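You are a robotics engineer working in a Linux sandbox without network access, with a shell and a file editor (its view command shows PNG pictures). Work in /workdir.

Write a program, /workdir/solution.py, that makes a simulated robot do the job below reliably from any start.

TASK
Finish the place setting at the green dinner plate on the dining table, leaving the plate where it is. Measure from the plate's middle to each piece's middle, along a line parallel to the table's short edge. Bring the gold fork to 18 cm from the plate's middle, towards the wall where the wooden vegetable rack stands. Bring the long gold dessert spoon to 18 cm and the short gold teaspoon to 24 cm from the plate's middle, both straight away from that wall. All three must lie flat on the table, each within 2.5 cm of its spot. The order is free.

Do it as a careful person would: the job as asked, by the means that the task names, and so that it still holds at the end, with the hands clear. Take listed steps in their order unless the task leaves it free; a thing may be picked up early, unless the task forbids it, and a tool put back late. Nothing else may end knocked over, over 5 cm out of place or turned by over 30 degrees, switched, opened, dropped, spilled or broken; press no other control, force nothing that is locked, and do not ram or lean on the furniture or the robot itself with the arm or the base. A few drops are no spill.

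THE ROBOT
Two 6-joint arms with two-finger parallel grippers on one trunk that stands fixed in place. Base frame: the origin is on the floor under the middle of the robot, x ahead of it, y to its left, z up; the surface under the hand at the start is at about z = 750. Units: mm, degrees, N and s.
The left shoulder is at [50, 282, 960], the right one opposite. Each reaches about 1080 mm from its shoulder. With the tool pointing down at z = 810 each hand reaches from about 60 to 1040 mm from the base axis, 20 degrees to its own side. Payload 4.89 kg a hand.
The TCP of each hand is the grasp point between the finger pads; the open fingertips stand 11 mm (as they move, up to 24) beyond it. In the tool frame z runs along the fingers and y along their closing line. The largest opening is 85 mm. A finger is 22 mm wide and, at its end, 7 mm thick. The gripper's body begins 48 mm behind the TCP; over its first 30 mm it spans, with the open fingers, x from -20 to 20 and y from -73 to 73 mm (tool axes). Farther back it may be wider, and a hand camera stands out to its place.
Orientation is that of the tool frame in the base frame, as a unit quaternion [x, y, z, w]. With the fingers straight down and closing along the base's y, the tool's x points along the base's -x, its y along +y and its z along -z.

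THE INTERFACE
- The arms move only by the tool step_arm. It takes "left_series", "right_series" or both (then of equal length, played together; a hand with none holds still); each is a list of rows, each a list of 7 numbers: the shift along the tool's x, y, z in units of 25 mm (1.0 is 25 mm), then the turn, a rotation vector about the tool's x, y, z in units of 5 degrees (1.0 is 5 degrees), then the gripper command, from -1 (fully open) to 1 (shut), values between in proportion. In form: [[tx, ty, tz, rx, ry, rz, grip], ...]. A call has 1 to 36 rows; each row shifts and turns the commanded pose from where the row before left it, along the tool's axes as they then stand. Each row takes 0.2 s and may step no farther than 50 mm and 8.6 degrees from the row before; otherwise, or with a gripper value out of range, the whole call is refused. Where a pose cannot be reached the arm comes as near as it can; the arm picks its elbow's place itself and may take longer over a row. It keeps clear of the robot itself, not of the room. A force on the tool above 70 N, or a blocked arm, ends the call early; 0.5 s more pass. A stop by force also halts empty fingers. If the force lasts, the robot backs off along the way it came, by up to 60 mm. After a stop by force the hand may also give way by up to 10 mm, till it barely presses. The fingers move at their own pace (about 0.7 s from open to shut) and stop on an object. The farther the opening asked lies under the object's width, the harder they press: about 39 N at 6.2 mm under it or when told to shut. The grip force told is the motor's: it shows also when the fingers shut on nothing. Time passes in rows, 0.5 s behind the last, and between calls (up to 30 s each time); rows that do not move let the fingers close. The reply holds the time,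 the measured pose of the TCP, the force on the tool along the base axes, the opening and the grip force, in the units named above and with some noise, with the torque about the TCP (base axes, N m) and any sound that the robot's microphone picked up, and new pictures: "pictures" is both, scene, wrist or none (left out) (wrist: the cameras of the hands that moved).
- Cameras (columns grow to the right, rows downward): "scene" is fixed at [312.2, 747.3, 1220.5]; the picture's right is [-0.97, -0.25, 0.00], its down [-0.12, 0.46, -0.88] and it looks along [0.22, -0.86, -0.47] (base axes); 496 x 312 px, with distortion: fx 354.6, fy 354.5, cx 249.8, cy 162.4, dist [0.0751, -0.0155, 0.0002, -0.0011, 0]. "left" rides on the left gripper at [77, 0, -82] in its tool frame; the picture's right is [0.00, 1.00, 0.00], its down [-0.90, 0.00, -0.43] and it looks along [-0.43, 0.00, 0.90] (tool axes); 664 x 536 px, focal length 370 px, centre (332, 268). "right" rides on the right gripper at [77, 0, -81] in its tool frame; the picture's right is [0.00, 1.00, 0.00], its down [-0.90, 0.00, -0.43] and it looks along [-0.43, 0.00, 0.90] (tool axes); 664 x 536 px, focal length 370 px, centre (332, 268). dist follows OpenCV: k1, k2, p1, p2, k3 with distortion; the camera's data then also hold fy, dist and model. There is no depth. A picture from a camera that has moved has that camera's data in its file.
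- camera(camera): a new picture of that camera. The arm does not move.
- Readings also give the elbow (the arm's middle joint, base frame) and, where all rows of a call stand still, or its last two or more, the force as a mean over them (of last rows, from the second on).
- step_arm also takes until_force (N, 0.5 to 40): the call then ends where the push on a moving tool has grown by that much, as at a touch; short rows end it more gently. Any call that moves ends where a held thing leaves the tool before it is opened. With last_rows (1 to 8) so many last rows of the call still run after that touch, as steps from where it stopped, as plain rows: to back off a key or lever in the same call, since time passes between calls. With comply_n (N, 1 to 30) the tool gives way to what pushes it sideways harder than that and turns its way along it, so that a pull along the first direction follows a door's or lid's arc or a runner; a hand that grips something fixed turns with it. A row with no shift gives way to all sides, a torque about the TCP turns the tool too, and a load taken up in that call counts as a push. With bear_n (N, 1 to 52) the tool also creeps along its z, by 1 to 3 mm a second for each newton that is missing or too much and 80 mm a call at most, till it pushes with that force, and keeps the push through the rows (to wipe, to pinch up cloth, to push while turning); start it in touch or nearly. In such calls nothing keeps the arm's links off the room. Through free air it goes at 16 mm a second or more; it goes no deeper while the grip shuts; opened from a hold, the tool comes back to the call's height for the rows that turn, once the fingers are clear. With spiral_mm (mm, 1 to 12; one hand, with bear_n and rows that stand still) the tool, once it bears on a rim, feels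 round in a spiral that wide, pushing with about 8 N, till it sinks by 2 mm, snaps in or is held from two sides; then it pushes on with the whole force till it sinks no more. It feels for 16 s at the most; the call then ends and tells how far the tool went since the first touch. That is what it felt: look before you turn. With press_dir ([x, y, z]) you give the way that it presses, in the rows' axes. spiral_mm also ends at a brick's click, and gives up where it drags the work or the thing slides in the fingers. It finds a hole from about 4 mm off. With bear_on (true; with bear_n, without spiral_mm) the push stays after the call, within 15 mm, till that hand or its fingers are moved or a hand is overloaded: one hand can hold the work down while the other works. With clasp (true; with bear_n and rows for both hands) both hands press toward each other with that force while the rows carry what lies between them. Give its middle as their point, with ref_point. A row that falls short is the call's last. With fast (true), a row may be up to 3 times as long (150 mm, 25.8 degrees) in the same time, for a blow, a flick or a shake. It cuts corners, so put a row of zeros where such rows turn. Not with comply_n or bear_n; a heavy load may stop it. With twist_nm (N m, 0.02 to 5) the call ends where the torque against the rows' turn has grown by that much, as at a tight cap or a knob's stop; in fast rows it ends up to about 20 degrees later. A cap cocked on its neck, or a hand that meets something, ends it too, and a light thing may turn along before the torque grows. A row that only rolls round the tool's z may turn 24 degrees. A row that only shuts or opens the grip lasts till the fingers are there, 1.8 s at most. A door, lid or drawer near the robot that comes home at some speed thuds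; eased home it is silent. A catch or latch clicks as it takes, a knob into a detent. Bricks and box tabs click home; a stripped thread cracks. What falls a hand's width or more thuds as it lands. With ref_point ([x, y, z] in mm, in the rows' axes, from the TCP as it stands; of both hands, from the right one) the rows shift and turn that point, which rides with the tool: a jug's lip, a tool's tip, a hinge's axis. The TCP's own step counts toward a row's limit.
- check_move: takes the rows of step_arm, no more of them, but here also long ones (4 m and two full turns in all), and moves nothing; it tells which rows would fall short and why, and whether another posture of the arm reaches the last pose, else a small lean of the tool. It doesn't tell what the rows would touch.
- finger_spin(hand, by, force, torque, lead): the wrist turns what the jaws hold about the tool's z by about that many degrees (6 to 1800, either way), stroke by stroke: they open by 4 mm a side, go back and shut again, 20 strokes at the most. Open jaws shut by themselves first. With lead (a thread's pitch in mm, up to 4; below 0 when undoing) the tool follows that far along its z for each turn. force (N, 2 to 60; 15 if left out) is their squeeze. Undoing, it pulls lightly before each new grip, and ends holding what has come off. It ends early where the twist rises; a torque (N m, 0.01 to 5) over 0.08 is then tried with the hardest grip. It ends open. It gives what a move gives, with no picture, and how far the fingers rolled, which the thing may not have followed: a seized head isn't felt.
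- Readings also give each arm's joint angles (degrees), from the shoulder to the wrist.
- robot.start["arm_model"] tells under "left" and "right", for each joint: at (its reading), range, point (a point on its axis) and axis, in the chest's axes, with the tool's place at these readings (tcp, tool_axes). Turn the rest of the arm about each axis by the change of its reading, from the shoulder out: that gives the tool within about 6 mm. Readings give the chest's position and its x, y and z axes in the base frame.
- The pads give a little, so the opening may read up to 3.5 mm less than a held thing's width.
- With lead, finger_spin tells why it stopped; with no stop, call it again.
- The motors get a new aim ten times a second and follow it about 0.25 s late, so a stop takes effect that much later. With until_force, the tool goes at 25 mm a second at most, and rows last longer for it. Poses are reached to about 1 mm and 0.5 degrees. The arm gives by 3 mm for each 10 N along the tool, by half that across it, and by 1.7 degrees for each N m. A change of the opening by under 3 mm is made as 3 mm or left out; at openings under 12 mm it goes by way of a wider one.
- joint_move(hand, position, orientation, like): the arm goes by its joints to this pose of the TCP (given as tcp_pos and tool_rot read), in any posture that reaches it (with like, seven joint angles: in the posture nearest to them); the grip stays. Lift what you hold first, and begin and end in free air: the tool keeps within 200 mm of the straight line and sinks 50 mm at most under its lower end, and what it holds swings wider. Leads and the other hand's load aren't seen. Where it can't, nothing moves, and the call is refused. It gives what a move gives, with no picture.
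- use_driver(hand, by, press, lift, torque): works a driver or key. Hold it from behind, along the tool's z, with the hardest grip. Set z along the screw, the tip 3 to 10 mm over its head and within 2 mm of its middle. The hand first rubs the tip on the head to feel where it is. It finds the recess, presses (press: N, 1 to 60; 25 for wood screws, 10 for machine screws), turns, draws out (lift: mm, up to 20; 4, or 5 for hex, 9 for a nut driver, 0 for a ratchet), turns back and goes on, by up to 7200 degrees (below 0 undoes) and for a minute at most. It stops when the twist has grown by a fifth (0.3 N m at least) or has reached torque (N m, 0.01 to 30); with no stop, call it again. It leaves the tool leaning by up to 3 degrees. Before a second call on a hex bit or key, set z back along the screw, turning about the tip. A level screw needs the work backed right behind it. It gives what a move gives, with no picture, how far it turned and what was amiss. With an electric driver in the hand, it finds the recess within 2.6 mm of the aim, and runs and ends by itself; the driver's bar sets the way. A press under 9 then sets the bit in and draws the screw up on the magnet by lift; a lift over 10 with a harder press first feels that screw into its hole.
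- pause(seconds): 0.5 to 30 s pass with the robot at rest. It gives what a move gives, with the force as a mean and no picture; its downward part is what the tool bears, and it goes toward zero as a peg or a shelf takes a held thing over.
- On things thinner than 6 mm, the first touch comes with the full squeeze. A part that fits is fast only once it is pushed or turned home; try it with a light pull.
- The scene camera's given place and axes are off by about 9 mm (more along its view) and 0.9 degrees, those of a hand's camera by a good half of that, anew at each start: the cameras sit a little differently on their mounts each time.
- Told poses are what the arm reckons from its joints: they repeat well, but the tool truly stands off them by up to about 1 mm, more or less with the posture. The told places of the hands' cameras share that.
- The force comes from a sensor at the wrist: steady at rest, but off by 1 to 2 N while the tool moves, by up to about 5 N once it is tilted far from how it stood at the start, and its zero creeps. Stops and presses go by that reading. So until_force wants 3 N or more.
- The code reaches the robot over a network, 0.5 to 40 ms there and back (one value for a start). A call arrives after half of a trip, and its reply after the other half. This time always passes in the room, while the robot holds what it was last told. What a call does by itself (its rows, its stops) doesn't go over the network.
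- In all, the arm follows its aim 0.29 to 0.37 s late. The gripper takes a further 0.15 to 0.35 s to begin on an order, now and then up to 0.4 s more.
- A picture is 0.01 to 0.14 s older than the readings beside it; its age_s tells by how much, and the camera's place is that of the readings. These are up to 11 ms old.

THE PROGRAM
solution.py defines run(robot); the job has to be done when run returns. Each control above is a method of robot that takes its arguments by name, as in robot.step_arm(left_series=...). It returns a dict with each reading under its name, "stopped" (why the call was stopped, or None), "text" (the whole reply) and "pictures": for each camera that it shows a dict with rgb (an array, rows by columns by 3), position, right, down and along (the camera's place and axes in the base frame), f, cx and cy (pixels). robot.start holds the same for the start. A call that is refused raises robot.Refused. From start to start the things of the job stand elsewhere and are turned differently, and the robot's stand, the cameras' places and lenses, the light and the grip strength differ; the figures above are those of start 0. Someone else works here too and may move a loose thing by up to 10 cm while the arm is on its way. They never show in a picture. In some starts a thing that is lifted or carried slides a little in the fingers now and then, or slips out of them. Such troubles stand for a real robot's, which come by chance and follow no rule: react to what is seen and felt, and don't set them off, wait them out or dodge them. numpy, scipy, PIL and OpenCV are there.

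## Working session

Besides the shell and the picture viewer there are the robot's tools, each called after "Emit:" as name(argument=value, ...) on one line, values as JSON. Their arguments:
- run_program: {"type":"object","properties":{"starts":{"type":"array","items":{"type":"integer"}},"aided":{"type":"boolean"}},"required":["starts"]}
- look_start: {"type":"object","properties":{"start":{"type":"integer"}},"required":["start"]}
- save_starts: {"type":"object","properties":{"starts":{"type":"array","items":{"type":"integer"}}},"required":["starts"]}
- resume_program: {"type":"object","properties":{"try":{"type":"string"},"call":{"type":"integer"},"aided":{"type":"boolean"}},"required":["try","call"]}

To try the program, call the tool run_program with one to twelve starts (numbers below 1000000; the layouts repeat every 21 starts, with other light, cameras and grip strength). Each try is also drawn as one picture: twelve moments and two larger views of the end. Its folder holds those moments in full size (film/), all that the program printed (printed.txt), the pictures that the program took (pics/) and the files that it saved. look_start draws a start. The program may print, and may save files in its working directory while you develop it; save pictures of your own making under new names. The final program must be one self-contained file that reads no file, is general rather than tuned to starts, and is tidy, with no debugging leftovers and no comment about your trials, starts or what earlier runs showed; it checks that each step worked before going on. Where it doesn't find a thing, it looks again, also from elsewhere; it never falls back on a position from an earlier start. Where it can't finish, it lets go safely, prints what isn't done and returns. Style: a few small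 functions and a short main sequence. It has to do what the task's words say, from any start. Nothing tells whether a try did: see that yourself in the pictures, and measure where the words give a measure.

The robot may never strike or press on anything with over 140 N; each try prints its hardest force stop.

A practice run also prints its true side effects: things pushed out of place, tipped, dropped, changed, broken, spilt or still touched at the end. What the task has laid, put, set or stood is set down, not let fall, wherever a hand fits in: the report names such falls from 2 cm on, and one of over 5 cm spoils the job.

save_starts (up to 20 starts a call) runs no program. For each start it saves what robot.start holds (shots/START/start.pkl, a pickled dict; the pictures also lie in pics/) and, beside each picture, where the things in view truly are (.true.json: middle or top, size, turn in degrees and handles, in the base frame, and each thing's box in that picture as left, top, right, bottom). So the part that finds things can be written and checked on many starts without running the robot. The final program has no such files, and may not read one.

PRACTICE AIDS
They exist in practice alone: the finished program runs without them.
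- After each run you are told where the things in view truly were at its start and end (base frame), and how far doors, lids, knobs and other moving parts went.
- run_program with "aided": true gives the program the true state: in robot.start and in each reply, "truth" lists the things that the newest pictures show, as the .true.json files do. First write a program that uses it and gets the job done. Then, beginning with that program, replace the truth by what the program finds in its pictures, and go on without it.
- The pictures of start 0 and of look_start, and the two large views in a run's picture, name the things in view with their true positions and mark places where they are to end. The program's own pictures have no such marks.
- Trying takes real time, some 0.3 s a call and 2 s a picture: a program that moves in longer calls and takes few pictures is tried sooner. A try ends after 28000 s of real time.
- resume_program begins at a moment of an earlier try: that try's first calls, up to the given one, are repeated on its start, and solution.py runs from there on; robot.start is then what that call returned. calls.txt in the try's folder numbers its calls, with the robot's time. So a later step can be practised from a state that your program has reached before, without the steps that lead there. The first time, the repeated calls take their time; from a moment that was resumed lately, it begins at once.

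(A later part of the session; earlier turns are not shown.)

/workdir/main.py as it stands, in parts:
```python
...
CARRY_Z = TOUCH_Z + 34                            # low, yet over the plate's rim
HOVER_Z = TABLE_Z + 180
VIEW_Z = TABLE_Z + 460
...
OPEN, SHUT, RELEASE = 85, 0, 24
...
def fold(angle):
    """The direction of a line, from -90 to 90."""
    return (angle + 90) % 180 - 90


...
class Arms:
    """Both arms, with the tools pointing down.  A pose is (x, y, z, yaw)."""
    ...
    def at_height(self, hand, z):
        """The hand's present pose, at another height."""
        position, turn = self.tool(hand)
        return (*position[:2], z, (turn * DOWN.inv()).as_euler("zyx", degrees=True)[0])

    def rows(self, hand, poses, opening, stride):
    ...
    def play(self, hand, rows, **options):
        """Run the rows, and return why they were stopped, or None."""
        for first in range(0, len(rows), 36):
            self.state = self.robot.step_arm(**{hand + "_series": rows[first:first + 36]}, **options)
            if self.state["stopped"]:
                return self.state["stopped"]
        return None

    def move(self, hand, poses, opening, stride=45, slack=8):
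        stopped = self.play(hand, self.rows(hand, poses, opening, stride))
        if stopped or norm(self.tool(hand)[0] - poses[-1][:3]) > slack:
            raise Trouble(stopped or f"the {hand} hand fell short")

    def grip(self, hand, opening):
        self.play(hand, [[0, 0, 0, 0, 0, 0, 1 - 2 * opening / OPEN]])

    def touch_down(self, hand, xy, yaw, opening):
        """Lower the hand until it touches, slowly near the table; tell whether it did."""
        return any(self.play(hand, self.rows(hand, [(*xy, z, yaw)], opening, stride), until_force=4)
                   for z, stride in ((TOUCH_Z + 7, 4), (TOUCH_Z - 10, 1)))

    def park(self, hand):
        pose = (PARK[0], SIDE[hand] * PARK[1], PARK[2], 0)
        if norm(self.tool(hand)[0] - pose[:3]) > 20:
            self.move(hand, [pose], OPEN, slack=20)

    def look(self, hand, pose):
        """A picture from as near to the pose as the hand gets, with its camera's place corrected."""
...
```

```bash
cd /workdir && cat main.py && echo ------- && cat dev/hook.py && ls runs dev
```

```text
"""Lay the gold fork, dessert spoon and teaspoon beside the green dinner plate.

The robot stands at the table's short edge with the vegetable rack's wall on its left.
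It looks with a hand camera, moves one piece that is off its spot, and looks again,
until all three measure right.  Units are mm and degrees, in the base frame.
"""
from collections import Counter, namedtuple
from itertools import product

import cv2
import numpy as np
from numpy.linalg import norm
from scipy.spatial.transform import Rotation
from scipy.stats import siegelslopes

Kind = namedtuple("Kind", "offset length head_length head_width tines")
Place = namedtuple("Place", "middle angle")       # a piece's angle runs from handle to head
Scene = namedtuple("Scene", "edge plate pieces")  # the edge's angle runs into the table
Plan = namedtuple("Plan", "hand offset opening route")

# In the order of work.  The offset is from the plate's middle towards the rack's wall.
KINDS = {
    "teaspoon": Kind(-240, 134, 42, 27, 0),
    "dessert spoon": Kind(-180, 184, 57, 37, 0),
    "fork": Kind(180, 190, 56, 22, 35),
}
PLATE_RADIUS, PLATE_HEIGHT = 128, 22
TOLERANCE = 12                                    # of the 25 allowed; the rest is for measuring
MAX_MOVES = 18

TABLE_Z = 750
TOUCH_Z = TABLE_Z + 24                            # TCP when nearly shut fingers meet the table
CARRY_Z = TOUCH_Z + 34                            # low, yet over the plate's rim
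HOVER_Z = TABLE_Z + 180
VIEW_Z = TABLE_Z + 460
VIEWS = [(330, 0), (540, 0), (350, 250), (600, 250), (720, 60)]  # y towards the hand's own side
PARK = (400, 320, 1380)
TRUNK_FRONT = 175
SIDE = {"left": 1, "right": -1}
OTHER = {"left": "right", "right": "left"}
OPEN, SHUT, RELEASE = 85, 0, 24
DOWN = Rotation.from_quat([0, 1, 0, 0])

CELL = 2.0                                        # pixel size of the top view
STAMP = 110                                       # side of a piece's silhouette, in cells
GRID = np.dstack(np.meshgrid(np.arange(100, 1100, CELL), np.arange(-600, 600, CELL), indexing="ij"))


class Trouble(Exception):
    """A step did not work."""


def unit(angle):
    return np.stack([np.cos(np.radians(angle)), np.sin(np.radians(angle))], -1)


def fold(angle):
    """The direction of a line, from -90 to 90."""
    return (angle + 90) % 180 - 90


# ---------------------------------------------------------------- seeing

def project(picture, points):
    """Columns and rows at which the picture shows these points."""
    rays = points - picture["position"]
    scale = picture["f"] / np.maximum(rays @ picture["along"], 1)
    return (np.float32(picture["cx"] + scale * (rays @ picture["right"])),
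            np.float32(picture["cy"] + scale * (rays @ picture["down"])))


def mount_error(picture, tcp, turn):
    """(contrast, shift in tool axes) of the camera place that best fits the dark, open pads."""
    corners = np.array([[11, 6, 11], [11, 0, 11], [-11, 0, 11], [-11, 0, -20]]) + [0, OPEN / 2, 0]
    rim = np.concatenate([np.linspace(a, b, 10)[1:-1] for a, b in zip(corners, corners[1:])])
    outward = np.repeat([[0.8, 0, 0], [0, -0.8, 0], [0, -0.8, 0]], 8, axis=0)
    light = np.log(cv2.GaussianBlur(picture["rgb"].mean(axis=2, dtype=np.float32), (0, 0), 1) + 10)

    def light_at(points, shifts):
        points = tcp + turn.apply(np.vstack([points, points * [1, -1, 1]]))
        return cv2.remap(light, *project(picture, points - turn.apply(shifts)[:, None]), cv2.INTER_LINEAR)

    shift = np.zeros(3)
    for reach in (16, 2):
        shifts = shift + np.array(list(product(np.linspace(-reach, reach, 25), repeat=3)))
        contrast = np.minimum(light_at(rim + outward, shifts) - light_at(rim - outward, shifts), 1).mean(axis=1)
        shift = shifts[np.argmax(contrast)]
    return contrast.max(), tuple(shift)


def finger_mask(picture, tcp, turn):
    """The pixels that the open fingers hide."""
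    mask = np.zeros(picture["rgb"].shape[:2], np.uint8)
    profile = [(41, 13), (54, 13), (80, -30), (80, -55), (41, -55)]
    for side in (-1, 1):
        points = tcp + turn.apply([(x, side * y, z) for x in (-14, 14) for y, z in profile])
        cv2.fillConvexPoly(mask, cv2.convexHull(np.int32(project(picture, points)).T.copy()), 1)
    return mask > 0


def top_view(picture, z):
    """(blueness, greenness) against the table's wood for the plane at height z; NaN where unseen.

    Both are log ratios of colour channels, so that shadows and exposure drop out."""
    log = np.log(cv2.GaussianBlur(np.float32(picture["rgb"]), (0, 0), 0.7) + 3)
    tint = np.dstack([log[..., 2] - log[..., 1], log[..., 1] - log[..., 0]])
    sample = tint[~picture["hidden"]]
    tint -= np.median(sample[abs(sample[:, 0] - np.percentile(sample[:, 0], 20)) < 0.1], axis=0)
    tint[picture["hidden"]] = np.nan
    pixels = project(picture, np.dstack([GRID, np.full(GRID.shape[:2], z)]))
    view = cv2.remap(tint, *pixels, cv2.INTER_LINEAR, borderValue=(np.nan, np.nan))
    return view[..., 0], view[..., 1]


def patches(mask, least_area):
    """The mask's large connected parts, each as a mask."""
    solid = cv2.morphologyEx(np.uint8(mask), cv2.MORPH_OPEN, np.ones((3, 3)))
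    count, labels, stats, _ = cv2.connectedComponentsWithStats(solid)
    return [labels == i for i in range(1, count) if stats[i, cv2.CC_STAT_AREA] * CELL ** 2 > least_area]


def find_edge(picture):
    """The table's near, short edge, or None."""
    blue, green = top_view(picture, TABLE_Z)
    for table in patches((blue < 0.1) & (green < 0.1), 100000):
        columns = np.flatnonzero(table.any(axis=0))
        rows = table.argmax(axis=0)[columns]
        x, y = GRID[rows, columns][blue[rows - 3, columns] > 0.12].T
        if len(x) * CELL > 400:
            slope, start = siegelslopes(x, y)
            if np.sum(abs(start + slope * y - x) < 4) * CELL > 400:
                return Place(np.array([start, 0.0]), -np.degrees(np.arctan(slope)))
    return None


def find_plate(picture, slack):
    """The middle of the pale green disc whose radii are within slack of the plate's, or None."""
    blue, green = top_view(picture, TABLE_Z + PLATE_HEIGHT)
    pale = (blue > 0.12) & (blue < 0.42) & (green > 0.1) & (green < 0.5)
    for patch in patches(cv2.morphologyEx(np.uint8(pale), cv2.MORPH_CLOSE, np.ones((7, 7))), 20000):
        middle, sides, _ = cv2.minAreaRect(np.float32(GRID[patch]))
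        round_enough = patch.sum() * CELL ** 2 < 0.9 * sides[0] * sides[1]
        if round_enough and np.all(abs(np.divide(sides, 2) - PLATE_RADIUS) < slack) \
                and np.nanmedian(green[patch]) > 0.2:
            return np.array(middle)
    return None


def silhouette(kind):
    """A piece from above with its head along +x, and the area close around it."""
    steps = np.linspace(-STAMP * CELL / 2, STAMP * CELL / 2, 4 * STAMP)
    x, y = np.meshgrid(steps, abs(steps), indexing="ij")
    tip, neck = kind.length / 2, kind.length / 2 - kind.head_length
    handle = (x > -tip) & (x < neck) & (y < np.interp(x, [-tip, neck], [5.5, 2.7]))
    if kind.tines:
        head = ((x >= neck) & (x < tip) & (y < kind.head_width / 2)) * np.where(x > tip - kind.tines, 0.5, 1)
    else:
        head = np.hypot((2 * x - tip - neck) / kind.head_length, 2 * y / kind.head_width) < 1
    shape = cv2.resize(np.float32(handle + head), (STAMP, STAMP), interpolation=cv2.INTER_AREA)
    return cv2.GaussianBlur(shape, (0, 0), 1), cv2.dilate(np.float32(shape > 0.2), np.ones((7, 7)))


def best_fit(gold, unseen, kind, angles):
    """(score up to 1, middle in cells, angle) of the wholly seen pose that best explains the gold."""
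    stamps, centre, fits = silhouette(kind), (STAMP - 1) / 2, []
    for angle in angles:
        turn = cv2.getRotationMatrix2D((centre, centre), float(angle), 1)
        shape, around = (cv2.warpAffine(stamp, turn, stamp.shape) for stamp in stamps)
        gain = 2 * cv2.matchTemplate(gold, shape, cv2.TM_CCORR)
        gain -= cv2.matchTemplate(gold ** 2 + 20 * unseen, around, cv2.TM_CCORR)
        _, most, _, (column, row) = cv2.minMaxLoc(gain)
        fits.append((most / np.sum(shape ** 2), (row + centre, column + centre), angle))
    return max(fits)


def find_pieces(picture, z=TABLE_Z + 3):
    """The places of the gold pieces that the picture shows whole, by name."""
    blue, green = (np.pad(tint, STAMP, constant_values=np.nan) for tint in top_view(picture, z))
    gold = np.nan_to_num(np.clip((-blue - 0.08) / 0.4, 0, 1) * (abs(green + 0.05) < 0.2))
    gold, unseen = cv2.GaussianBlur(np.float32(gold), (0, 0), 1), np.float32(np.isnan(blue))
    fits = []
    for patch in patches(cv2.dilate(np.uint8(gold > 0.3), np.ones((5, 5))), 2000):
        cells = np.argwhere(patch)
        low, high = cells.min(axis=0) - STAMP // 2, cells.max(axis=0) + STAMP // 2
        crop = np.s_[low[0]:high[0], low[1]:high[1]]
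        for name, kind in KINDS.items():
            rough = best_fit(gold[crop], unseen[crop], kind, range(0, 360, 5))[2]
            score, cell, angle = best_fit(gold[crop], unseen[crop], kind, range(rough - 3, rough + 4))
            fits.append((score, name, Place(GRID[0, 0] + CELL * (low + cell - STAMP), angle)))
    found = {}
    for score, name, place in sorted(fits, key=lambda fit: -fit[0]):
        taken = any(norm(place.middle - other.middle) < 90
                    and abs(unit(other.angle + 90) @ (place.middle - other.middle)) < 8
                    and abs(fold(place.angle - other.angle)) < 15 for other in found.values())
        if score > 0.72 and name not in found and not taken:
            found[name] = place
    return found


# ---------------------------------------------------------------- moving

class Arms:
    """Both arms, with the tools pointing down.  A pose is (x, y, z, yaw)."""

    def __init__(self, robot):
        self.robot, self.state = robot, robot.start
        self.mount = {hand: (0.4, (0, 0, 0)) for hand in SIDE}  # best (contrast, shift) so far
        self.last_hand = "right"

    def tool(self, hand):
        return np.array(self.state[hand + "_tcp_pos"]), Rotation.from_quat(self.state[hand + "_tool_rot"])

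    def opening(self, hand):
        return self.state[hand + "_grip_width"]

    def at_height(self, hand, z):
        """The hand's present pose, at another height."""
        position, turn = self.tool(hand)
        return (*position[:2], z, (turn * DOWN.inv()).as_euler("zyx", degrees=True)[0])

    def rows(self, hand, poses, opening, stride):
        position, turn = self.tool(hand)
        rows = []
        for *target, yaw in poses:
            shift = target - position
            spin = (turn.inv() * Rotation.from_euler("z", yaw, degrees=True) * DOWN).as_rotvec(degrees=True)
            count = int(max(norm(shift) / stride, norm(spin) / max(8, stride / 6))) + 1
            for _ in range(count):
                rows.append([*turn.inv().apply(shift / count) / 25, *spin / count / 5, 1 - 2 * opening / OPEN])
                turn = turn * Rotation.from_rotvec(spin / count, degrees=True)
            position = position + shift
        return np.array(rows).tolist()

    def reaches(self, hand, poses):
        reply = self.robot.check_move(**{hand + "_series": self.rows(hand, poses, OPEN, 130)})
        return "every row is in reach" in reply["text"]

    def play(self, hand, rows, **options):
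        """Run the rows, and return why they were stopped, or None."""
        for first in range(0, len(rows), 36):
            self.state = self.robot.step_arm(**{hand + "_series": rows[first:first + 36]}, **options)
            if self.state["stopped"]:
                return self.state["stopped"]
        return None

    def move(self, hand, poses, opening, stride=45, slack=8):
        stopped = self.play(hand, self.rows(hand, poses, opening, stride))
        if stopped or norm(self.tool(hand)[0] - poses[-1][:3]) > slack:
            raise Trouble(stopped or f"the {hand} hand fell short")

    def grip(self, hand, opening):
        self.play(hand, [[0, 0, 0, 0, 0, 0, 1 - 2 * opening / OPEN]])

    def touch_down(self, hand, xy, yaw, opening):
        """Lower the hand until it touches, slowly near the table; tell whether it did."""
        return any(self.play(hand, self.rows(hand, [(*xy, z, yaw)], opening, stride), until_force=4)
                   for z, stride in ((TOUCH_Z + 7, 4), (TOUCH_Z - 10, 1)))

    def park(self, hand):
        pose = (PARK[0], SIDE[hand] * PARK[1], PARK[2], 0)
        if norm(self.tool(hand)[0] - pose[:3]) > 20:
            self.move(hand, [pose], OPEN, slack=20)

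    def look(self, hand, pose):
        """A picture from as near to the pose as the hand gets, with its camera's place corrected."""
        self.last_hand = hand
        self.move(hand, [pose], OPEN, slack=np.inf)
        self.play(hand, [[0, 0, 0, 0, 0, 0, -1]] * 2, pictures="wrist")
        picture, (tcp, turn) = dict(self.state["pictures"][hand]), self.tool(hand)
        self.mount[hand] = max(self.mount[hand], mount_error(picture, tcp, turn))
        picture["position"] = picture["position"] + turn.apply(self.mount[hand][1])
        picture["hidden"] = finger_mask(picture, tcp, turn)
        return picture


# ---------------------------------------------------------------- planning

def spot(scene, name):
    """Where the piece belongs, lying along the table."""
    return Place(scene.plate + KINDS[name].offset * unit(scene.edge.angle + 90), scene.edge.angle)


def discs(name, place):
    """(middles, radii) of discs that cover the piece; place may hold many poses."""
    kind = KINDS[name]
    along = np.linspace(6 - kind.length / 2, kind.length / 2 - 10, 14)
    radii = np.where(along > kind.length / 2 - kind.head_length, kind.head_width / 2, 6)
    return place.middle[..., None, :] + along[:, None] * unit(place.angle)[..., None, :], radii


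def from_edge(scene, points):
    return (points - scene.edge.middle) @ unit(scene.edge.angle)


def from_plate(scene, points):
    return norm(points - scene.plate, axis=-1) - PLATE_RADIUS


def from_others(scene, name, points):
    room = np.full(points.shape[:-1], np.inf)
    for other in scene.pieces.keys() - {name}:
        middles, radii = discs(other, scene.pieces[other])
        room = np.minimum(room, np.min(norm(points[..., None, :] - middles, axis=-1) - radii, axis=-1))
    return room


def gap(scene, name, place):
    """The free width between the piece at that place and the plate or any other piece."""
    middles, radii = discs(name, place)
    return np.min(np.minimum(from_plate(scene, middles), from_others(scene, name, middles)) - radii, axis=-1)


def is_laid(scene, name):
    place, goal = scene.pieces.get(name), spot(scene, name)
    return (place is not None and norm(place.middle - goal.middle) < TOLERANCE
            and abs(fold(place.angle - goal.angle)) < 15 and gap(scene, name, place) > 0)


def least_turn(scene, name, place):
    """The same place, with the piece's head the way round that needs the smaller turn of the hand."""
    angle = scene.pieces[name].angle
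    return Place(place.middle, angle - fold(angle) + place.angle)


def spare_place(scene, name):
    """A free place before the plate that both hands reach."""
    options = [least_turn(scene, name, Place(scene.edge.middle + depth * unit(scene.edge.angle) + (0, y), angle))
               for depth, y, angle in product(range(100, 260, 25), range(-250, 251, 25), (-75, 0, 75))]
    return max(options, key=lambda place: min(gap(scene, name, place), 30) - abs(place.middle[1]) / 20)


def route_cost(scene, name, route):
    """The route's length, weighted where a slip would not end on bare table."""
    corners = np.array([(*place.middle, place.angle) for place in route])
    poses = np.concatenate([np.linspace(a, b, 16) for a, b in zip(corners, corners[1:])])
    places = Place(poses[1:, :2], poses[1:, 2])
    middles, _ = discs(name, places)
    risk = (np.maximum(30 - gap(scene, name, places), 0)
            + np.maximum(25 - from_edge(scene, middles).min(axis=-1), 0)
            + 3 * np.maximum(75 - from_edge(scene, places.middle), 0)
            + 30 * np.maximum(TRUNK_FRONT + 8 - middles[..., 0].min(axis=-1), 0))
    return norm(np.diff(poses, axis=0), axis=1) @ (1 + risk / 5)


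def best_route(scene, name, goal):
    """Places from where the piece lies to the goal: straight, or by a lane along the table's edge."""
    start = scene.pieces[name]
    routes = [[start, goal]]
    for depth, turn, first, last in product(range(60, 340, 20), (-75, -40, 0, 40, 75), (0, 0.25), (0.75, 1)):
        points = [start.middle + share * (goal.middle - start.middle) for share in (first, last)]
        lane = [point + (depth - from_edge(scene, point)) * unit(scene.edge.angle) for point in points]
        routes.append([start, *(least_turn(scene, name, Place(point, turn)) for point in lane), goal])
    return min(routes, key=lambda route: route_cost(scene, name, route))


def grips(scene, name):
    """(offset from the middle, opening) for holds on the handle; roomy, central ones first."""
    kind, place = KINDS[name], scene.pieces[name]

    def cost(grip):
        offset, opening = grip
        fingers = place.middle + offset * unit(place.angle) + np.outer((-1, 1), unit(place.angle + 90)) * opening / 2
        room = np.min([abs(from_plate(scene, fingers)) - 6, from_others(scene, name, fingers),
                       from_edge(scene, fingers)])
        return 20 * max(18 - room, 0) + abs(offset) - 5 * opening

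    offsets = [offset for offset in range(-70, 30, 10)
               if 15 < offset + kind.length / 2 <= kind.length - kind.head_length - 15]
    return sorted(product(offsets, (32, 20)), key=cost)


def hand_poses(route, offset, z):
    """The poses of a hand that holds the piece at that offset all along the route."""
    flip = route[0].angle - fold(route[0].angle)
    return [(*(place.middle + offset * unit(place.angle)), z, place.angle - flip) for place in route]


def make_plan(arms, scene, name, misses):
    """A way within reach to the piece's spot, or else to a spare place."""
    own = "left" if KINDS[name].offset > 0 else "right"
    target = least_turn(scene, name, spot(scene, name))
    goals = [target] * bool(gap(scene, name, target) > 3) + [spare_place(scene, name)]
    for goal, hand in product(goals, (own, OTHER[own])):
        route = best_route(scene, name, goal)
        arms.park(OTHER[hand])
        for offset, opening in grips(scene, name)[misses % 4:][:6]:
            if arms.reaches(hand, hand_poses(route, 0, HOVER_Z)[:1] + hand_poses(route, offset, TOUCH_Z)):
                return Plan(hand, offset, opening, route)
    raise Trouble("out of reach")


# ---------------------------------------------------------------- the job

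def survey(arms):
    """Look from one place after another until the edge, the plate and all pieces are found."""
    edge, plate, pieces = None, None, {}
    for hand, (x, y) in product((arms.last_hand, OTHER[arms.last_hand]), VIEWS):
        arms.park(OTHER[hand])
        picture = arms.look(hand, (x, SIDE[hand] * y, VIEW_Z, 0))
        edge = edge or find_edge(picture)
        pieces = {**find_pieces(picture), **pieces}
        rough = find_plate(picture, slack=45) if plate is None else None
        if rough is not None:
            picture = arms.look(hand, (rough[0] - 30, rough[1], VIEW_Z, 0))
            plate = find_plate(picture, slack=10)
            pieces.update(find_pieces(picture))
        if edge and plate is not None and len(pieces) == len(KINDS):
            break
    if not edge or plate is None:
        raise Trouble("the plate or the table's edge was not found")
    return Scene(edge, plate, pieces)


def look_closely(arms, scene, name, hand):
    """The piece's place as seen from right above it, if it still lies where it was."""
    place = scene.pieces[name]
    on_plate = from_plate(scene, discs(name, place)[0]).min() < 0
    picture = arms.look(hand, (*place.middle, HOVER_Z, fold(place.angle)))
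    seen = find_pieces(picture, TABLE_Z + (15 if on_plate else 3)).get(name)
    turn = 180 if seen is None else (seen.angle - place.angle + 180) % 360 - 180
    if abs(turn) > 15 or norm(seen.middle - place.middle) > 20:
        raise Trouble("it is not where it was seen")
    return Place(seen.middle, place.angle + turn)


def pick(arms, hand, pose, opening):
    """Pinch the handle with the fingertips on the table, and tell whether it is held."""
    x, y, _, yaw = pose
    arms.move(hand, [(x, y, CARRY_Z + 20, yaw), (x, y, CARRY_Z, yaw)], opening, stride=25)
    if not arms.touch_down(hand, (x, y), yaw, opening):
        return False
    arms.grip(hand, SHUT)
    return 3 < arms.opening(hand) < 14


def let_go(arms, hand):
    """Set down whatever is held where the hand is, and rise clear."""
    x, y, _, yaw = arms.at_height(hand, TOUCH_Z)
    if 0.8 < arms.opening(hand) < 14 and arms.tool(hand)[0][2] > TOUCH_Z + 3:
        arms.touch_down(hand, (x, y), yaw, SHUT)
    opening = float(np.clip(arms.opening(hand), RELEASE, OPEN))
    if arms.opening(hand) > 0.8:
        arms.grip(hand, opening)
    arms.move(hand, [(x, y, CARRY_Z + 30, yaw), (x, y, HOVER_Z, yaw)], opening, stride=30, slack=np.inf)


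def bring(arms, scene, name, misses):
    """Take the piece towards its spot; the hand ends empty and clear of the table."""
    plan = make_plan(arms, scene, name, misses[name])
    start = look_closely(arms, scene, name, plan.hand)
    poses = hand_poses(plan.route, plan.offset, CARRY_Z)
    poses[0] = (*(start.middle + plan.offset * unit(start.angle)), CARRY_Z,
                poses[0][3] + start.angle - plan.route[0].angle)
    try:
        if not pick(arms, plan.hand, poses[0], plan.opening):
            misses[name] += 1
            raise Trouble("the fingers did not get it")
        arms.move(plan.hand, poses[:1], SHUT, stride=12)
        arms.move(plan.hand, poses[1:], SHUT, stride=24)
        if arms.opening(plan.hand) < 0.8:
            raise Trouble("it slipped out")
    finally:
        let_go(arms, plan.hand)


def next_piece(scene, failures):
    """The piece to move now: one whose spot is free if there is any, and the least failed."""
    names = [name for name in KINDS if name in scene.pieces and not is_laid(scene, name)]
    return min(names, default=None, key=lambda name: (
        failures[name] // 4, gap(scene, name, least_turn(scene, name, spot(scene, name))) <= 3))


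def report(scene):
    for name in KINDS:
        if scene is None or name not in scene.pieces:
            print(f"NOT DONE: the {name} could not be checked")
        else:
            off = norm(scene.pieces[name].middle - spot(scene, name).middle)
            print(f"{'done' if is_laid(scene, name) else 'NOT DONE'}: the {name} is {off:.0f} mm from its spot")


def run(robot):
    arms, misses, failures = Arms(robot), Counter(), Counter()
    for moves in range(MAX_MOVES + 1):
        scene = name = None
        try:
            scene = survey(arms)
            name = next_piece(scene, failures)
            if name is None or moves == MAX_MOVES:
                break
            bring(arms, scene, name, misses)
        except (Trouble, robot.Refused) as trouble:
            print(f"{name or 'survey'}: {trouble}")
            failures[name] += 1
            if failures[None] > 2:
                break
    report(scene)
-------


# ---- development logging
import pickle as _pk
_LOG=open('log.txt','w'); _PICS=[]; _T={}
def _log(*a): print(*a,file=_LOG,flush=True)
def _wrap():
    play0,look0,survey0,plan0,run0=Arms.play,Arms.look,survey,make_plan,run
    def play(self,hand,rows,**o):
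        r=play0(self,hand,rows,**o); s=self.state
        _log('  t',s['time'],hand,len(rows),s[hand+'_tcp_pos'],'yaw %.0f'%self.at_height(hand,0)[3],'F',s[hand+'_wrist_force'],'w',s[hand+'_grip_width'],(r or '')[:90])
        for t in s.get('truth') or []:
            if t['name'] in _T and (norm(np.subtract(t['centre'],_T[t['name']]['centre']))>3 or abs(t.get('tilt',0)-_T[t['name']].get('tilt',0))>2) if 'centre' in t else False:
                _log('  TRUTH',t['name'],_T[t['name']]['centre'],'->',t['centre'],t['yaw'],'tilt',t['tilt'])
            _T[t['name']]=t
        return r
    def look(self,hand,pose):
        p=look0(self,hand,pose); _PICS.append(dict(pic=p,hand=hand,pose=pose,truth=dict(_T),time=self.state['time'])); return p
    def sv(arms):
        s=survey0(arms)
        _log('SURVEY t',arms.state['time'],'edge %.0f %.1f'%(s.edge.middle[0],s.edge.angle),'plate',s.plate.round(),{n:(p.middle.round().tolist(),p.angle) for n,p in s.pieces.items()})
        return s
    def mp(arms,scene,name,*a):
        p=plan0(arms,scene,name,*a); _log('PLAN',name,p.hand,p.offset,p.opening,[(*q.middle.round().tolist(),round(float(q.angle))) for q in p.route]); return p
    def rn(robot):
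        try: run0(robot)
        finally:
            _pk.dump(_PICS,open('pics.pkl','wb'))
            if _T:
                P=np.array(_T['dinner plate']['centre'][:2])
                _log('END',{n:(round(float(norm(_T[n]['centre'][:2]-P-[0,k.offset]))),_T[n]['tilt']) for n,k in KINDS.items()})
    Arms.play,Arms.look=play,look
    globals().update(survey=sv,make_plan=mp,run=rn)
_wrap()
dev:
aided1.py
col.py
collect1.py
ev.py
ev2.py
ev3.py
hook.py
see.py

runs:
002_start1
003_start0
004_start1
004_start12
004_start14
004_start18
004_start23
004_start26
004_start27
004_start28
004_start31
004_start4
004_start8
004_start9
005_start9
006_start0
006_start1
006_start14
006_start9
007_start10
007_start11
007_start12
007_start13
007_start15
007_start2
007_start3
007_start4
007_start5
007_start6
007_start7
007_start8
```

```bash
cd /workdir && ls runs/007_start2 && for s in 007_start2 007_start12 007_start15; do echo == $s; cat runs/$s/printed.txt; grep -n -B6 -A6 -i "left the\|leav\|slip" runs/$s/log.txt | cut -c1-220 | head -70; done
```

```text
calls.txt
film
film.png
log.txt
pics
pics.pkl
printed.txt
solution.py
== 007_start2
fork: stopped in row 3 (left hand): the held thing left the tool; the commanded pose is now the measured one
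done: the teaspoon is 3 mm from its spot
done: the dessert spoon is 3 mm from its spot
done: the fork is 7 mm from its spot
52-  t 104.0 left 11 [564.6, 228.3, 930.7] yaw 15 F [-0.2, -0.2, 0.1] w 85.2 
53-  t 105.1 left 2 [565.1, 228.5, 930.6] yaw 15 F [0.4, -0.5, 0.0] w 85.2 
54-  t 107.9 left 6 [560.8, 230.4, 807.3] yaw 15 F [0.0, -0.4, 0.0] w 32.0 
55-  t 109.9 left 7 [561.7, 231.2, 781.3] yaw 15 F [0.1, -0.9, 0.5] w 32.0 
56-  t 112.5 left 18 [561.7, 231.1, 773.3] yaw 15 F [0.6, -0.7, 0.4] w 32.0 stopped in row 10 (left hand): the force on the tool changed by as much as was asked; the 
57-  t 113.9 left 1 [561.9, 231.1, 774.0] yaw 15 F [0.4, -0.8, 2.3] w 8.3 
58:  t 115.1 left 3 [561.3, 231.4, 806.7] yaw 15 F [0.5, -0.3, 0.2] w 0.0 stopped in row 3 (left hand): the held thing left the tool; the commanded pose is now the 
59-  t 117.0 left 6 [561.1, 231.1, 929.9] yaw 15 F [0.3, -0.7, -0.1] w 24.0 
60-  t 119.7 left 10 [329.4, 1.6, 1211.0] yaw 0 F [0.2, -0.9, 0.0] w 84.8 
61-  t 120.8 left 2 [330.1, 1.6, 1211.0] yaw 0 F [0.4, -0.5, 0.5] w 84.8 
62-  t 125.1 left 5 [504.1, -45.6, 1209.8] yaw 0 F [-0.3, -0.6, 0.9] w 84.8 
63-  t 126.1 left 2 [503.9, -45.6, 1209.7] yaw 0 F [0.0, -0.5, 0.6] w 84.8 
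64-SURVEY t 126.1 edge 236 0.0 plate [535. -46.] {'teaspoon': ([537.0, -285.0], 181), 'dessert spoon': ([535.0, -223.0], -1), 'fork': ([565.0, 233.0], 194)}
== 007_start12
dessert spoon: stopped in row 3 (right hand): the held thing left the tool; the commanded pose is now the measured one
dessert spoon: stopped in row 3 (right hand): the held thing left the tool; the commanded pose is now the measured one
done: the teaspoon is 2 mm from its spot
done: the dessert spoon is 5 mm from its spot
done: the fork is 4 mm from its spot
30-  t 61.7 right 11 [305.7, 225.2, 931.8] yaw -20 F [0.9, 0.0, 0.1] w 85.2 
31-  t 62.7 right 2 [306.0, 225.1, 932.0] yaw -20 F [0.7, 0.2, 0.1] w 85.2 
32-  t 66.7 right 6 [307.3, 229.2, 807.5] yaw -20 F [0.2, 0.2, 0.2] w 32.5 
33-  t 68.8 right 7 [307.1, 229.7, 780.8] yaw -20 F [0.5, 0.1, 0.5] w 32.5 
34-  t 71.2 right 17 [307.0, 229.7, 773.4] yaw -20 F [0.3, -0.3, 0.8] w 32.5 stopped in row 10 (right hand): the force on the tool changed by as much as was asked; the
35-  t 72.6 right 1 [307.1, 230.0, 774.4] yaw -20 F [0.2, -0.8, 3.1] w 8.3 
36:  t 73.9 right 3 [307.6, 228.3, 807.1] yaw -20 F [0.5, 0.1, -0.3] w 0.0 stopped in row 3 (right hand): the held thing left the tool; the commanded pose is now the
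37-  TRUTH dessert spoon [310.0, 228.0, 753.0] -> [305.0, 226.0, 753.0] -110.0 tilt 0
38-  t 75.8 right 6 [307.5, 228.2, 929.9] yaw -20 F [0.2, -0.2, -0.4] w 24.0 
39-  t 78.2 right 9 [329.1, 0.3, 1210.3] yaw -0 F [0.3, 0.1, 0.1] w 85.2 
40-  t 79.2 right 2 [329.2, 0.6, 1210.1] yaw -0 F [0.1, 0.3, 0.0] w 85.2 
41-  t 84.7 right 6 [538.9, -110.1, 1210.5] yaw -0 F [0.2, 0.7, 0.0] w 85.2 
42-  t 85.7 right 2 [539.2, -110.1, 1209.9] yaw -0 F [0.5, 0.5, 0.1] w 85.2 
--
45-  t 92.9 right 12 [301.3, 222.0, 929.0] yaw -20 F [0.6, -0.1, 0.2] w 85.2 
46-  t 93.9 right 2 [301.8, 221.7, 929.4] yaw -20 F [0.5, -0.3, 0.4] w 85.2 
47-  t 97.7 right 6 [305.1, 225.5, 807.8] yaw -20 F [0.1, 0.1, 0.2] w 31.6 
48-  t 99.7 right 7 [305.3, 225.0, 781.3] yaw -20 F [0.3, 0.2, 0.6] w 31.6 
49-  t 102.5 right 18 [305.5, 225.3, 773.8] yaw -20 F [0.2, -0.4, 1.1] w 31.6 stopped in row 11 (right hand): the force on the tool changed by as much as was asked; the
50-  t 104.0 right 1 [305.3, 225.1, 774.2] yaw -20 F [0.0, -0.7, 2.2] w 8.0 
51:  t 105.3 right 3 [304.9, 224.7, 807.2] yaw -20 F [0.4, 0.1, -0.2] w 0.0 stopped in row 3 (right hand): the held thing left the tool; the commanded pose is now the
52-  TRUTH dessert spoon [305.0, 225.0, 754.0] -> [300.0, 227.0, 753.0] -107.0 tilt 0
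53-  t 107.1 right 6 [304.7, 224.2, 930.5] yaw -20 F [0.3, 0.0, 0.1] w 24.0 
54-  t 109.3 right 8 [330.4, -0.2, 1209.0] yaw 0 F [0.8, 0.1, 0.0] w 85.2 
55-  t 110.3 right 2 [330.5, -0.2, 1209.0] yaw 0 F [0.2, 0.1, 0.0] w 85.2 
56-  t 116.0 right 6 [538.9, -111.5, 1209.5] yaw 0 F [0.4, 0.1, 0.2] w 85.2 
57-  t 117.0 right 2 [539.0, -111.6, 1209.0] yaw 0 F [0.4, -0.1, 0.4] w 85.2 
== 007_start15
teaspoon: stopped in row 1 (right hand): the held thing left the tool; the commanded pose is now the measured one
teaspoon: stopped in row 7 (right hand): the held thing left the tool; the commanded pose is now the measured one
done: the teaspoon is 2 mm from its spot
done: the dessert spoon is 5 mm from its spot
done: the fork is 5 mm from its spot
10-  t 24.0 right 6 [276.8, -10.6, 807.7] yaw 25 F [0.1, -0.3, 0.4] w 31.6 
11-  t 26.0 right 7 [277.4, -12.0, 780.9] yaw 25 F [-0.3, -0.3, 0.3] w 31.6 
12-  t 28.5 right 17 [277.8, -11.0, 773.6] yaw 25 F [-0.2, -0.3, 0.4] w 31.6 stopped in row 10 (right hand): the force on the tool changed by as much as was asked; the
13-  t 29.9 right 1 [277.7, -10.8, 774.4] yaw 25 F [0.0, 0.2, 2.4] w 8.6 
14-  t 31.2 right 3 [276.3, -11.5, 807.5] yaw 25 F [0.0, -0.4, -0.5] w 0.8 
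15-  TRUTH teaspoon [280.0, -10.0, 754.0] -> [289.0, -8.0, 756.0] 121.0 tilt 25
16:  t 31.7 right 23 [277.4, -11.6, 807.4] yaw 26 F [0.2, -0.1, -0.5] w 0.0 stopped in row 1 (right hand): the held thing left the tool; the commanded pose is now the
17-  TRUTH teaspoon [289.0, -8.0, 756.0] -> [288.0, -7.0, 753.0] 124.0 tilt 0
18-  t 33.6 right 6 [277.1, -11.9, 930.6] yaw 26 F [0.0, -0.4, -0.6] w 24.2 
19-  t 35.6 right 7 [330.2, 1.5, 1209.2] yaw 0 F [-0.1, -0.1, -0.4] w 85.0 
20-  t 36.7 right 2 [330.2, 1.5, 1209.1] yaw 0 F [-0.3, -0.3, -0.3] w 85.0 
21-  t 42.5 right 6 [567.5, -11.7, 1211.1] yaw -0 F [-0.3, -0.5, -0.1] w 85.0 
22-  t 43.5 right 2 [567.3, -11.7, 1211.2] yaw -0 F [-0.2, -0.4, -0.3] w 85.0 
--
27-  t 54.0 right 6 [287.0, -9.1, 807.7] yaw 34 F [0.0, -0.3, 0.3] w 31.6 
28-  t 56.1 right 7 [287.3, -9.1, 781.3] yaw 34 F [-0.4, -0.1, 0.3] w 31.6 
29-  t 58.6 right 18 [287.1, -9.1, 773.5] yaw 34 F [0.3, -0.6, 0.5] w 31.6 stopped in row 10 (right hand): the force on the tool changed by as much as was asked; the
30-  t 60.1 right 1 [287.1, -9.0, 774.3] yaw 34 F [-0.1, -0.1, 2.4] w 8.6 
31-  t 61.4 right 3 [287.0, -9.3, 807.1] yaw 34 F [0.0, -0.6, -0.7] w 8.6 
32-  TRUTH teaspoon [289.0, -8.0, 754.0] -> [289.0, -8.0, 786.0] 123.0 tilt 1
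33:  t 63.3 right 22 [410.0, -79.4, 807.9] yaw 75 F [0.0, -0.1, -0.1] w 0.0 stopped in row 7 (right hand): the held thing left the tool; the commanded pose is now the
34-  TRUTH teaspoon [289.0, -8.0, 786.0] -> [377.0, -41.0, 753.0] 156.0 tilt 0
35-  t 65.2 right 6 [409.6, -80.1, 929.8] yaw 75 F [-0.2, -0.6, -0.3] w 24.2 
36-  t 67.8 right 10 [328.9, 1.1, 1209.8] yaw 0 F [-0.5, -0.4, -0.6] w 85.0 
37-  t 68.9 right 2 [329.1, 1.1, 1209.8] yaw 0 F [0.0, -0.4, -0.5] w 85.0 
38-  t 74.8 right 6 [566.4, -12.0, 1209.4] yaw 0 F [-0.5, -0.5, 0.0] w 85.0 
39-  t 75.9 right 2 [566.2, -12.1, 1209.4] yaw 0 F [-0.5, -0.3, -0.1] w 85.0 
```

```bash
cd /workdir && cat > dev/exp_slip.py <<'EOF'


# ---- experiment: is the pinch itself weak?
def run(robot):
    arms=Arms(robot); log=open('log.txt','w')
    def T(name): return next(t for t in arms.state['truth'] if t['name']==name)
    hand='right'
    arms.park('left')
    arms.look(hand,(330,0,VIEW_Z,0))
    names=[t['name'] for t in arms.state['truth']]
    print(names,file=log)
    res=Counter()
    for i in range(24):
        name=['dessert spoon','teaspoon'][i//12]
        variant=['shut','soft','press'][i%3]
        if i%12==0:
            arms.look(hand,(330,0,VIEW_Z,0))
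        t=T(name); x,y=t['centre'][:2]; yaw=fold(t['yaw']+90)
        if i%12==0:
            arms.look(hand,(x,y,HOVER_Z,yaw))
        t=T(name); x,y=t['centre'][:2]; yaw=fold(t['yaw']+90)
        arms.move(hand,[(x,y,CARRY_Z,yaw)],32,stride=25)
        arms.touch_down(hand,(x,y),yaw,32)
        g=6 if variant=='soft' else 0
        if variant=='press':
            arms.play(hand,[[0,0,1.5/25,0,0,0,1-64/OPEN]])
        arms.grip(hand,g)
        s=arms.state; a=(s[hand+'_tcp_pos'][2],s[hand+'_wrist_force'][2],s[hand+'_grip_width'],s[hand+'_grip_force'])
        r=arms.play(hand,arms.rows(hand,[(x,y,CARRY_Z,yaw)],g,12))
        s=arms.state; b=(s[hand+'_grip_width'],T(name)['centre'][2],T(name)['tilt'])
        out='lift' if r else None
        if not r:
            r=arms.play(hand,arms.rows(hand,[(x,y+30,CARRY_Z,yaw+10),(x,y-30,CARRY_Z,yaw-10)]*2+[(x,y,CARRY_Z,yaw)],g,20))
            out='carry' if r else None
        s=arms.state; c=(s[hand+'_grip_width'],T(name)['centre'][2],T(name)['tilt'])
        print(i,s['time'],name,variant,a,b,c,out,file=log,flush=True)
        res[variant,out]+=1
        x,y,_,yaw=arms.at_height(hand,0)
        if not r: arms.touch_down(hand,(x,y),yaw,g)
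        arms.grip(hand,24)
        arms.move(hand,[(x,y,CARRY_Z,yaw)],24,stride=30)
    print(dict(res))
EOF
cat main.py dev/exp_slip.py > solution.py; python -c "
import json
for s in (1,3,12,15):
    d=json.load(open(f'shots/{s}/pics/000_scene.true.json'))
    print(s,[(t['name'],t.get('centre'),t.get('yaw')) for t in (d if isinstance(d,list) else d['things']) if 'oon' in t['name'] or 'fork' in t['name'] or 'plate' in t['name']])
"
```

```text
1 [('fork', [560.0, 230.0, 752.0], 105.0), ('dessert spoon', [314.0, 229.0, 753.0], -110.0), ('teaspoon', [281.0, 76.0, 753.0], 115.0), ('dinner plate', [500.0, -113.0, 762.0], 90.0)]
3 [('fork', [610.0, 280.0, 752.0], 105.0), ('dessert spoon', [348.0, 303.0, 753.0], -110.0), ('teaspoon', [352.0, 26.0, 753.0], 115.0), ('dinner plate', [656.0, -44.0, 762.0], 90.0)]
12 [('fork', [560.0, 230.0, 752.0], 105.0), ('dessert spoon', [310.0, 228.0, 753.0], -110.0), ('teaspoon', [292.0, -74.0, 753.0], 115.0), ('dinner plate', [577.0, -110.0, 762.0], 90.0)]
15 [('fork', [560.0, 280.0, 752.0], 105.0), ('dessert spoon', [303.0, 157.0, 753.0], -110.0), ('teaspoon', [279.0, -9.0, 753.0], 115.0), ('dinner plate', [601.0, -11.0, 762.0], 90.0)]
```

Emit:
run_program(starts=[1,3,12,15], aided=true)

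```text
start 1: the program ran to its end; ended at 485 s after 252 calls; force stops 0; side effects: none; picture: runs/008_start1/film.png
truly, at the start (base frame, mm): fork middle [560.0, 230.0, 752.0], turned 105.0 degrees; dessert spoon middle [314.0, 229.0, 753.0], turned -110.0 degrees; teaspoon middle [281.0, 76.0, 753.0], turned 115.0 degrees; dinner plate middle [500.0, -113.0, 762.0], turned 90.0 degrees; orange middle [918.0, -1.0, 799.0], turned 130.0 degrees; apple middle [981.0, -56.0, 798.0], turned 90.0 degrees; mixing bowl middle [950.0, -30.0, 791.0], turned 90.0 degrees
truly, at the end (base frame, mm): fork middle [560.0, 230.0, 752.0], turned 105.0 degrees; dessert spoon middle [293.0, 229.0, 753.0], turned -113.0 degrees; teaspoon middle [307.0, 77.0, 753.0], turned 124.0 degrees; dinner plate middle [500.0, -113.0, 762.0], turned 90.0 degrees
{('shut', None): 8, ('soft', None): 8, ('press', None): 6, ('press', 'lift'): 2}

start 3: the program ran to its end; ended at 499 s after 259 calls; force stops 0; side effects: none; picture: runs/008_start3/film.png
truly, at the start (base frame, mm): fork middle [610.0, 280.0, 752.0], turned 105.0 degrees; dining table top [1000.0, -30.0, 750.0], turned 90.0 degrees; dessert spoon middle [348.0, 303.0, 753.0], turned -110.0 degrees; teaspoon middle [352.0, 26.0, 753.0], turned 115.0 degrees; dinner plate middle [656.0, -44.0, 762.0], turned 90.0 degrees; pot of basil middle [1000.0, 280.0, 875.0], turned 110.0 degrees
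truly, at the end (base frame, mm): fork middle [610.0, 280.0, 752.0], turned 105.0 degrees; dining table top [1000.0, -30.0, 750.0], turned 90.0 degrees; dessert spoon middle [346.0, 308.0, 753.0], turned -109.0 degrees; teaspoon middle [357.0, 34.0, 753.0], turned 115.0 degrees; dinner plate middle [656.0, -44.0, 762.0], turned 90.0 degrees
{('shut', None): 8, ('soft', None): 8, ('press', None): 8}

start 12: the program ran to its end; ended at 467 s after 250 calls; force stops 0; side effects: none; picture: runs/008_start12/film.png
truly, at the start (base frame, mm): fork middle [560.0, 230.0, 752.0], turned 105.0 degrees; dining table top [950.0, -80.0, 750.0], turned 90.0 degrees; dessert spoon middle [310.0, 228.0, 753.0], turned -110.0 degrees; teaspoon middle [292.0, -74.0, 753.0], turned 115.0 degrees; dinner plate middle [577.0, -110.0, 762.0], turned 90.0 degrees; pot of basil middle [950.0, 230.0, 875.0], turned 110.0 degrees; orange middle [918.0, -1.0, 799.0], turned 130.0 degrees
truly, at the end (base frame, mm): fork middle [560.0, 230.0, 752.0], turned 105.0 degrees; dining table top [950.0, -80.0, 750.0], turned 90.0 degrees; dessert spoon middle [292.0, 229.0, 753.0], turned -110.0 degrees; teaspoon middle [311.0, -71.0, 753.0], turned 114.0 degrees; dinner plate middle [577.0, -110.0, 762.0], turned 90.0 degrees
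{('shut', None): 6, ('soft', 'lift'): 1, ('press', None): 8, ('soft', None): 7, ('shut', 'lift'): 2}

start 15: the program ran to its end; ended at 490 s after 255 calls; force stops 0; side effects: spoon tipped; picture: runs/008_start15/film.png
truly, at the start (base frame, mm): fork middle [560.0, 280.0, 752.0], turned 105.0 degrees; dessert spoon middle [303.0, 157.0, 753.0], turned -110.0 degrees; teaspoon middle [279.0, -9.0, 753.0], turned 115.0 degrees; dinner plate middle [601.0, -11.0, 762.0], turned 90.0 degrees; orange middle [918.0, 49.0, 799.0], turned 130.0 degrees; apple middle [981.0, -7.0, 798.0], turned 90.0 degrees; mixing bowl middle [950.0, 20.0, 791.0], turned 90.0 degrees; pot of basil middle [950.0, 280.0, 875.0], turned 110.0 degrees
truly, at the end (base frame, mm): fork middle [560.0, 280.0, 752.0], turned 105.0 degrees; dessert spoon middle [255.0, 168.0, 752.0], turned 79.0 degrees; teaspoon middle [303.0, 30.0, 753.0], turned 113.0 degrees; dinner plate middle [601.0, -11.0, 762.0], turned 90.0 degrees
{('shut', None): 7, ('soft', None): 8, ('press', None): 7, ('press', 'carry'): 1, ('shut', 'carry'): 1}
```

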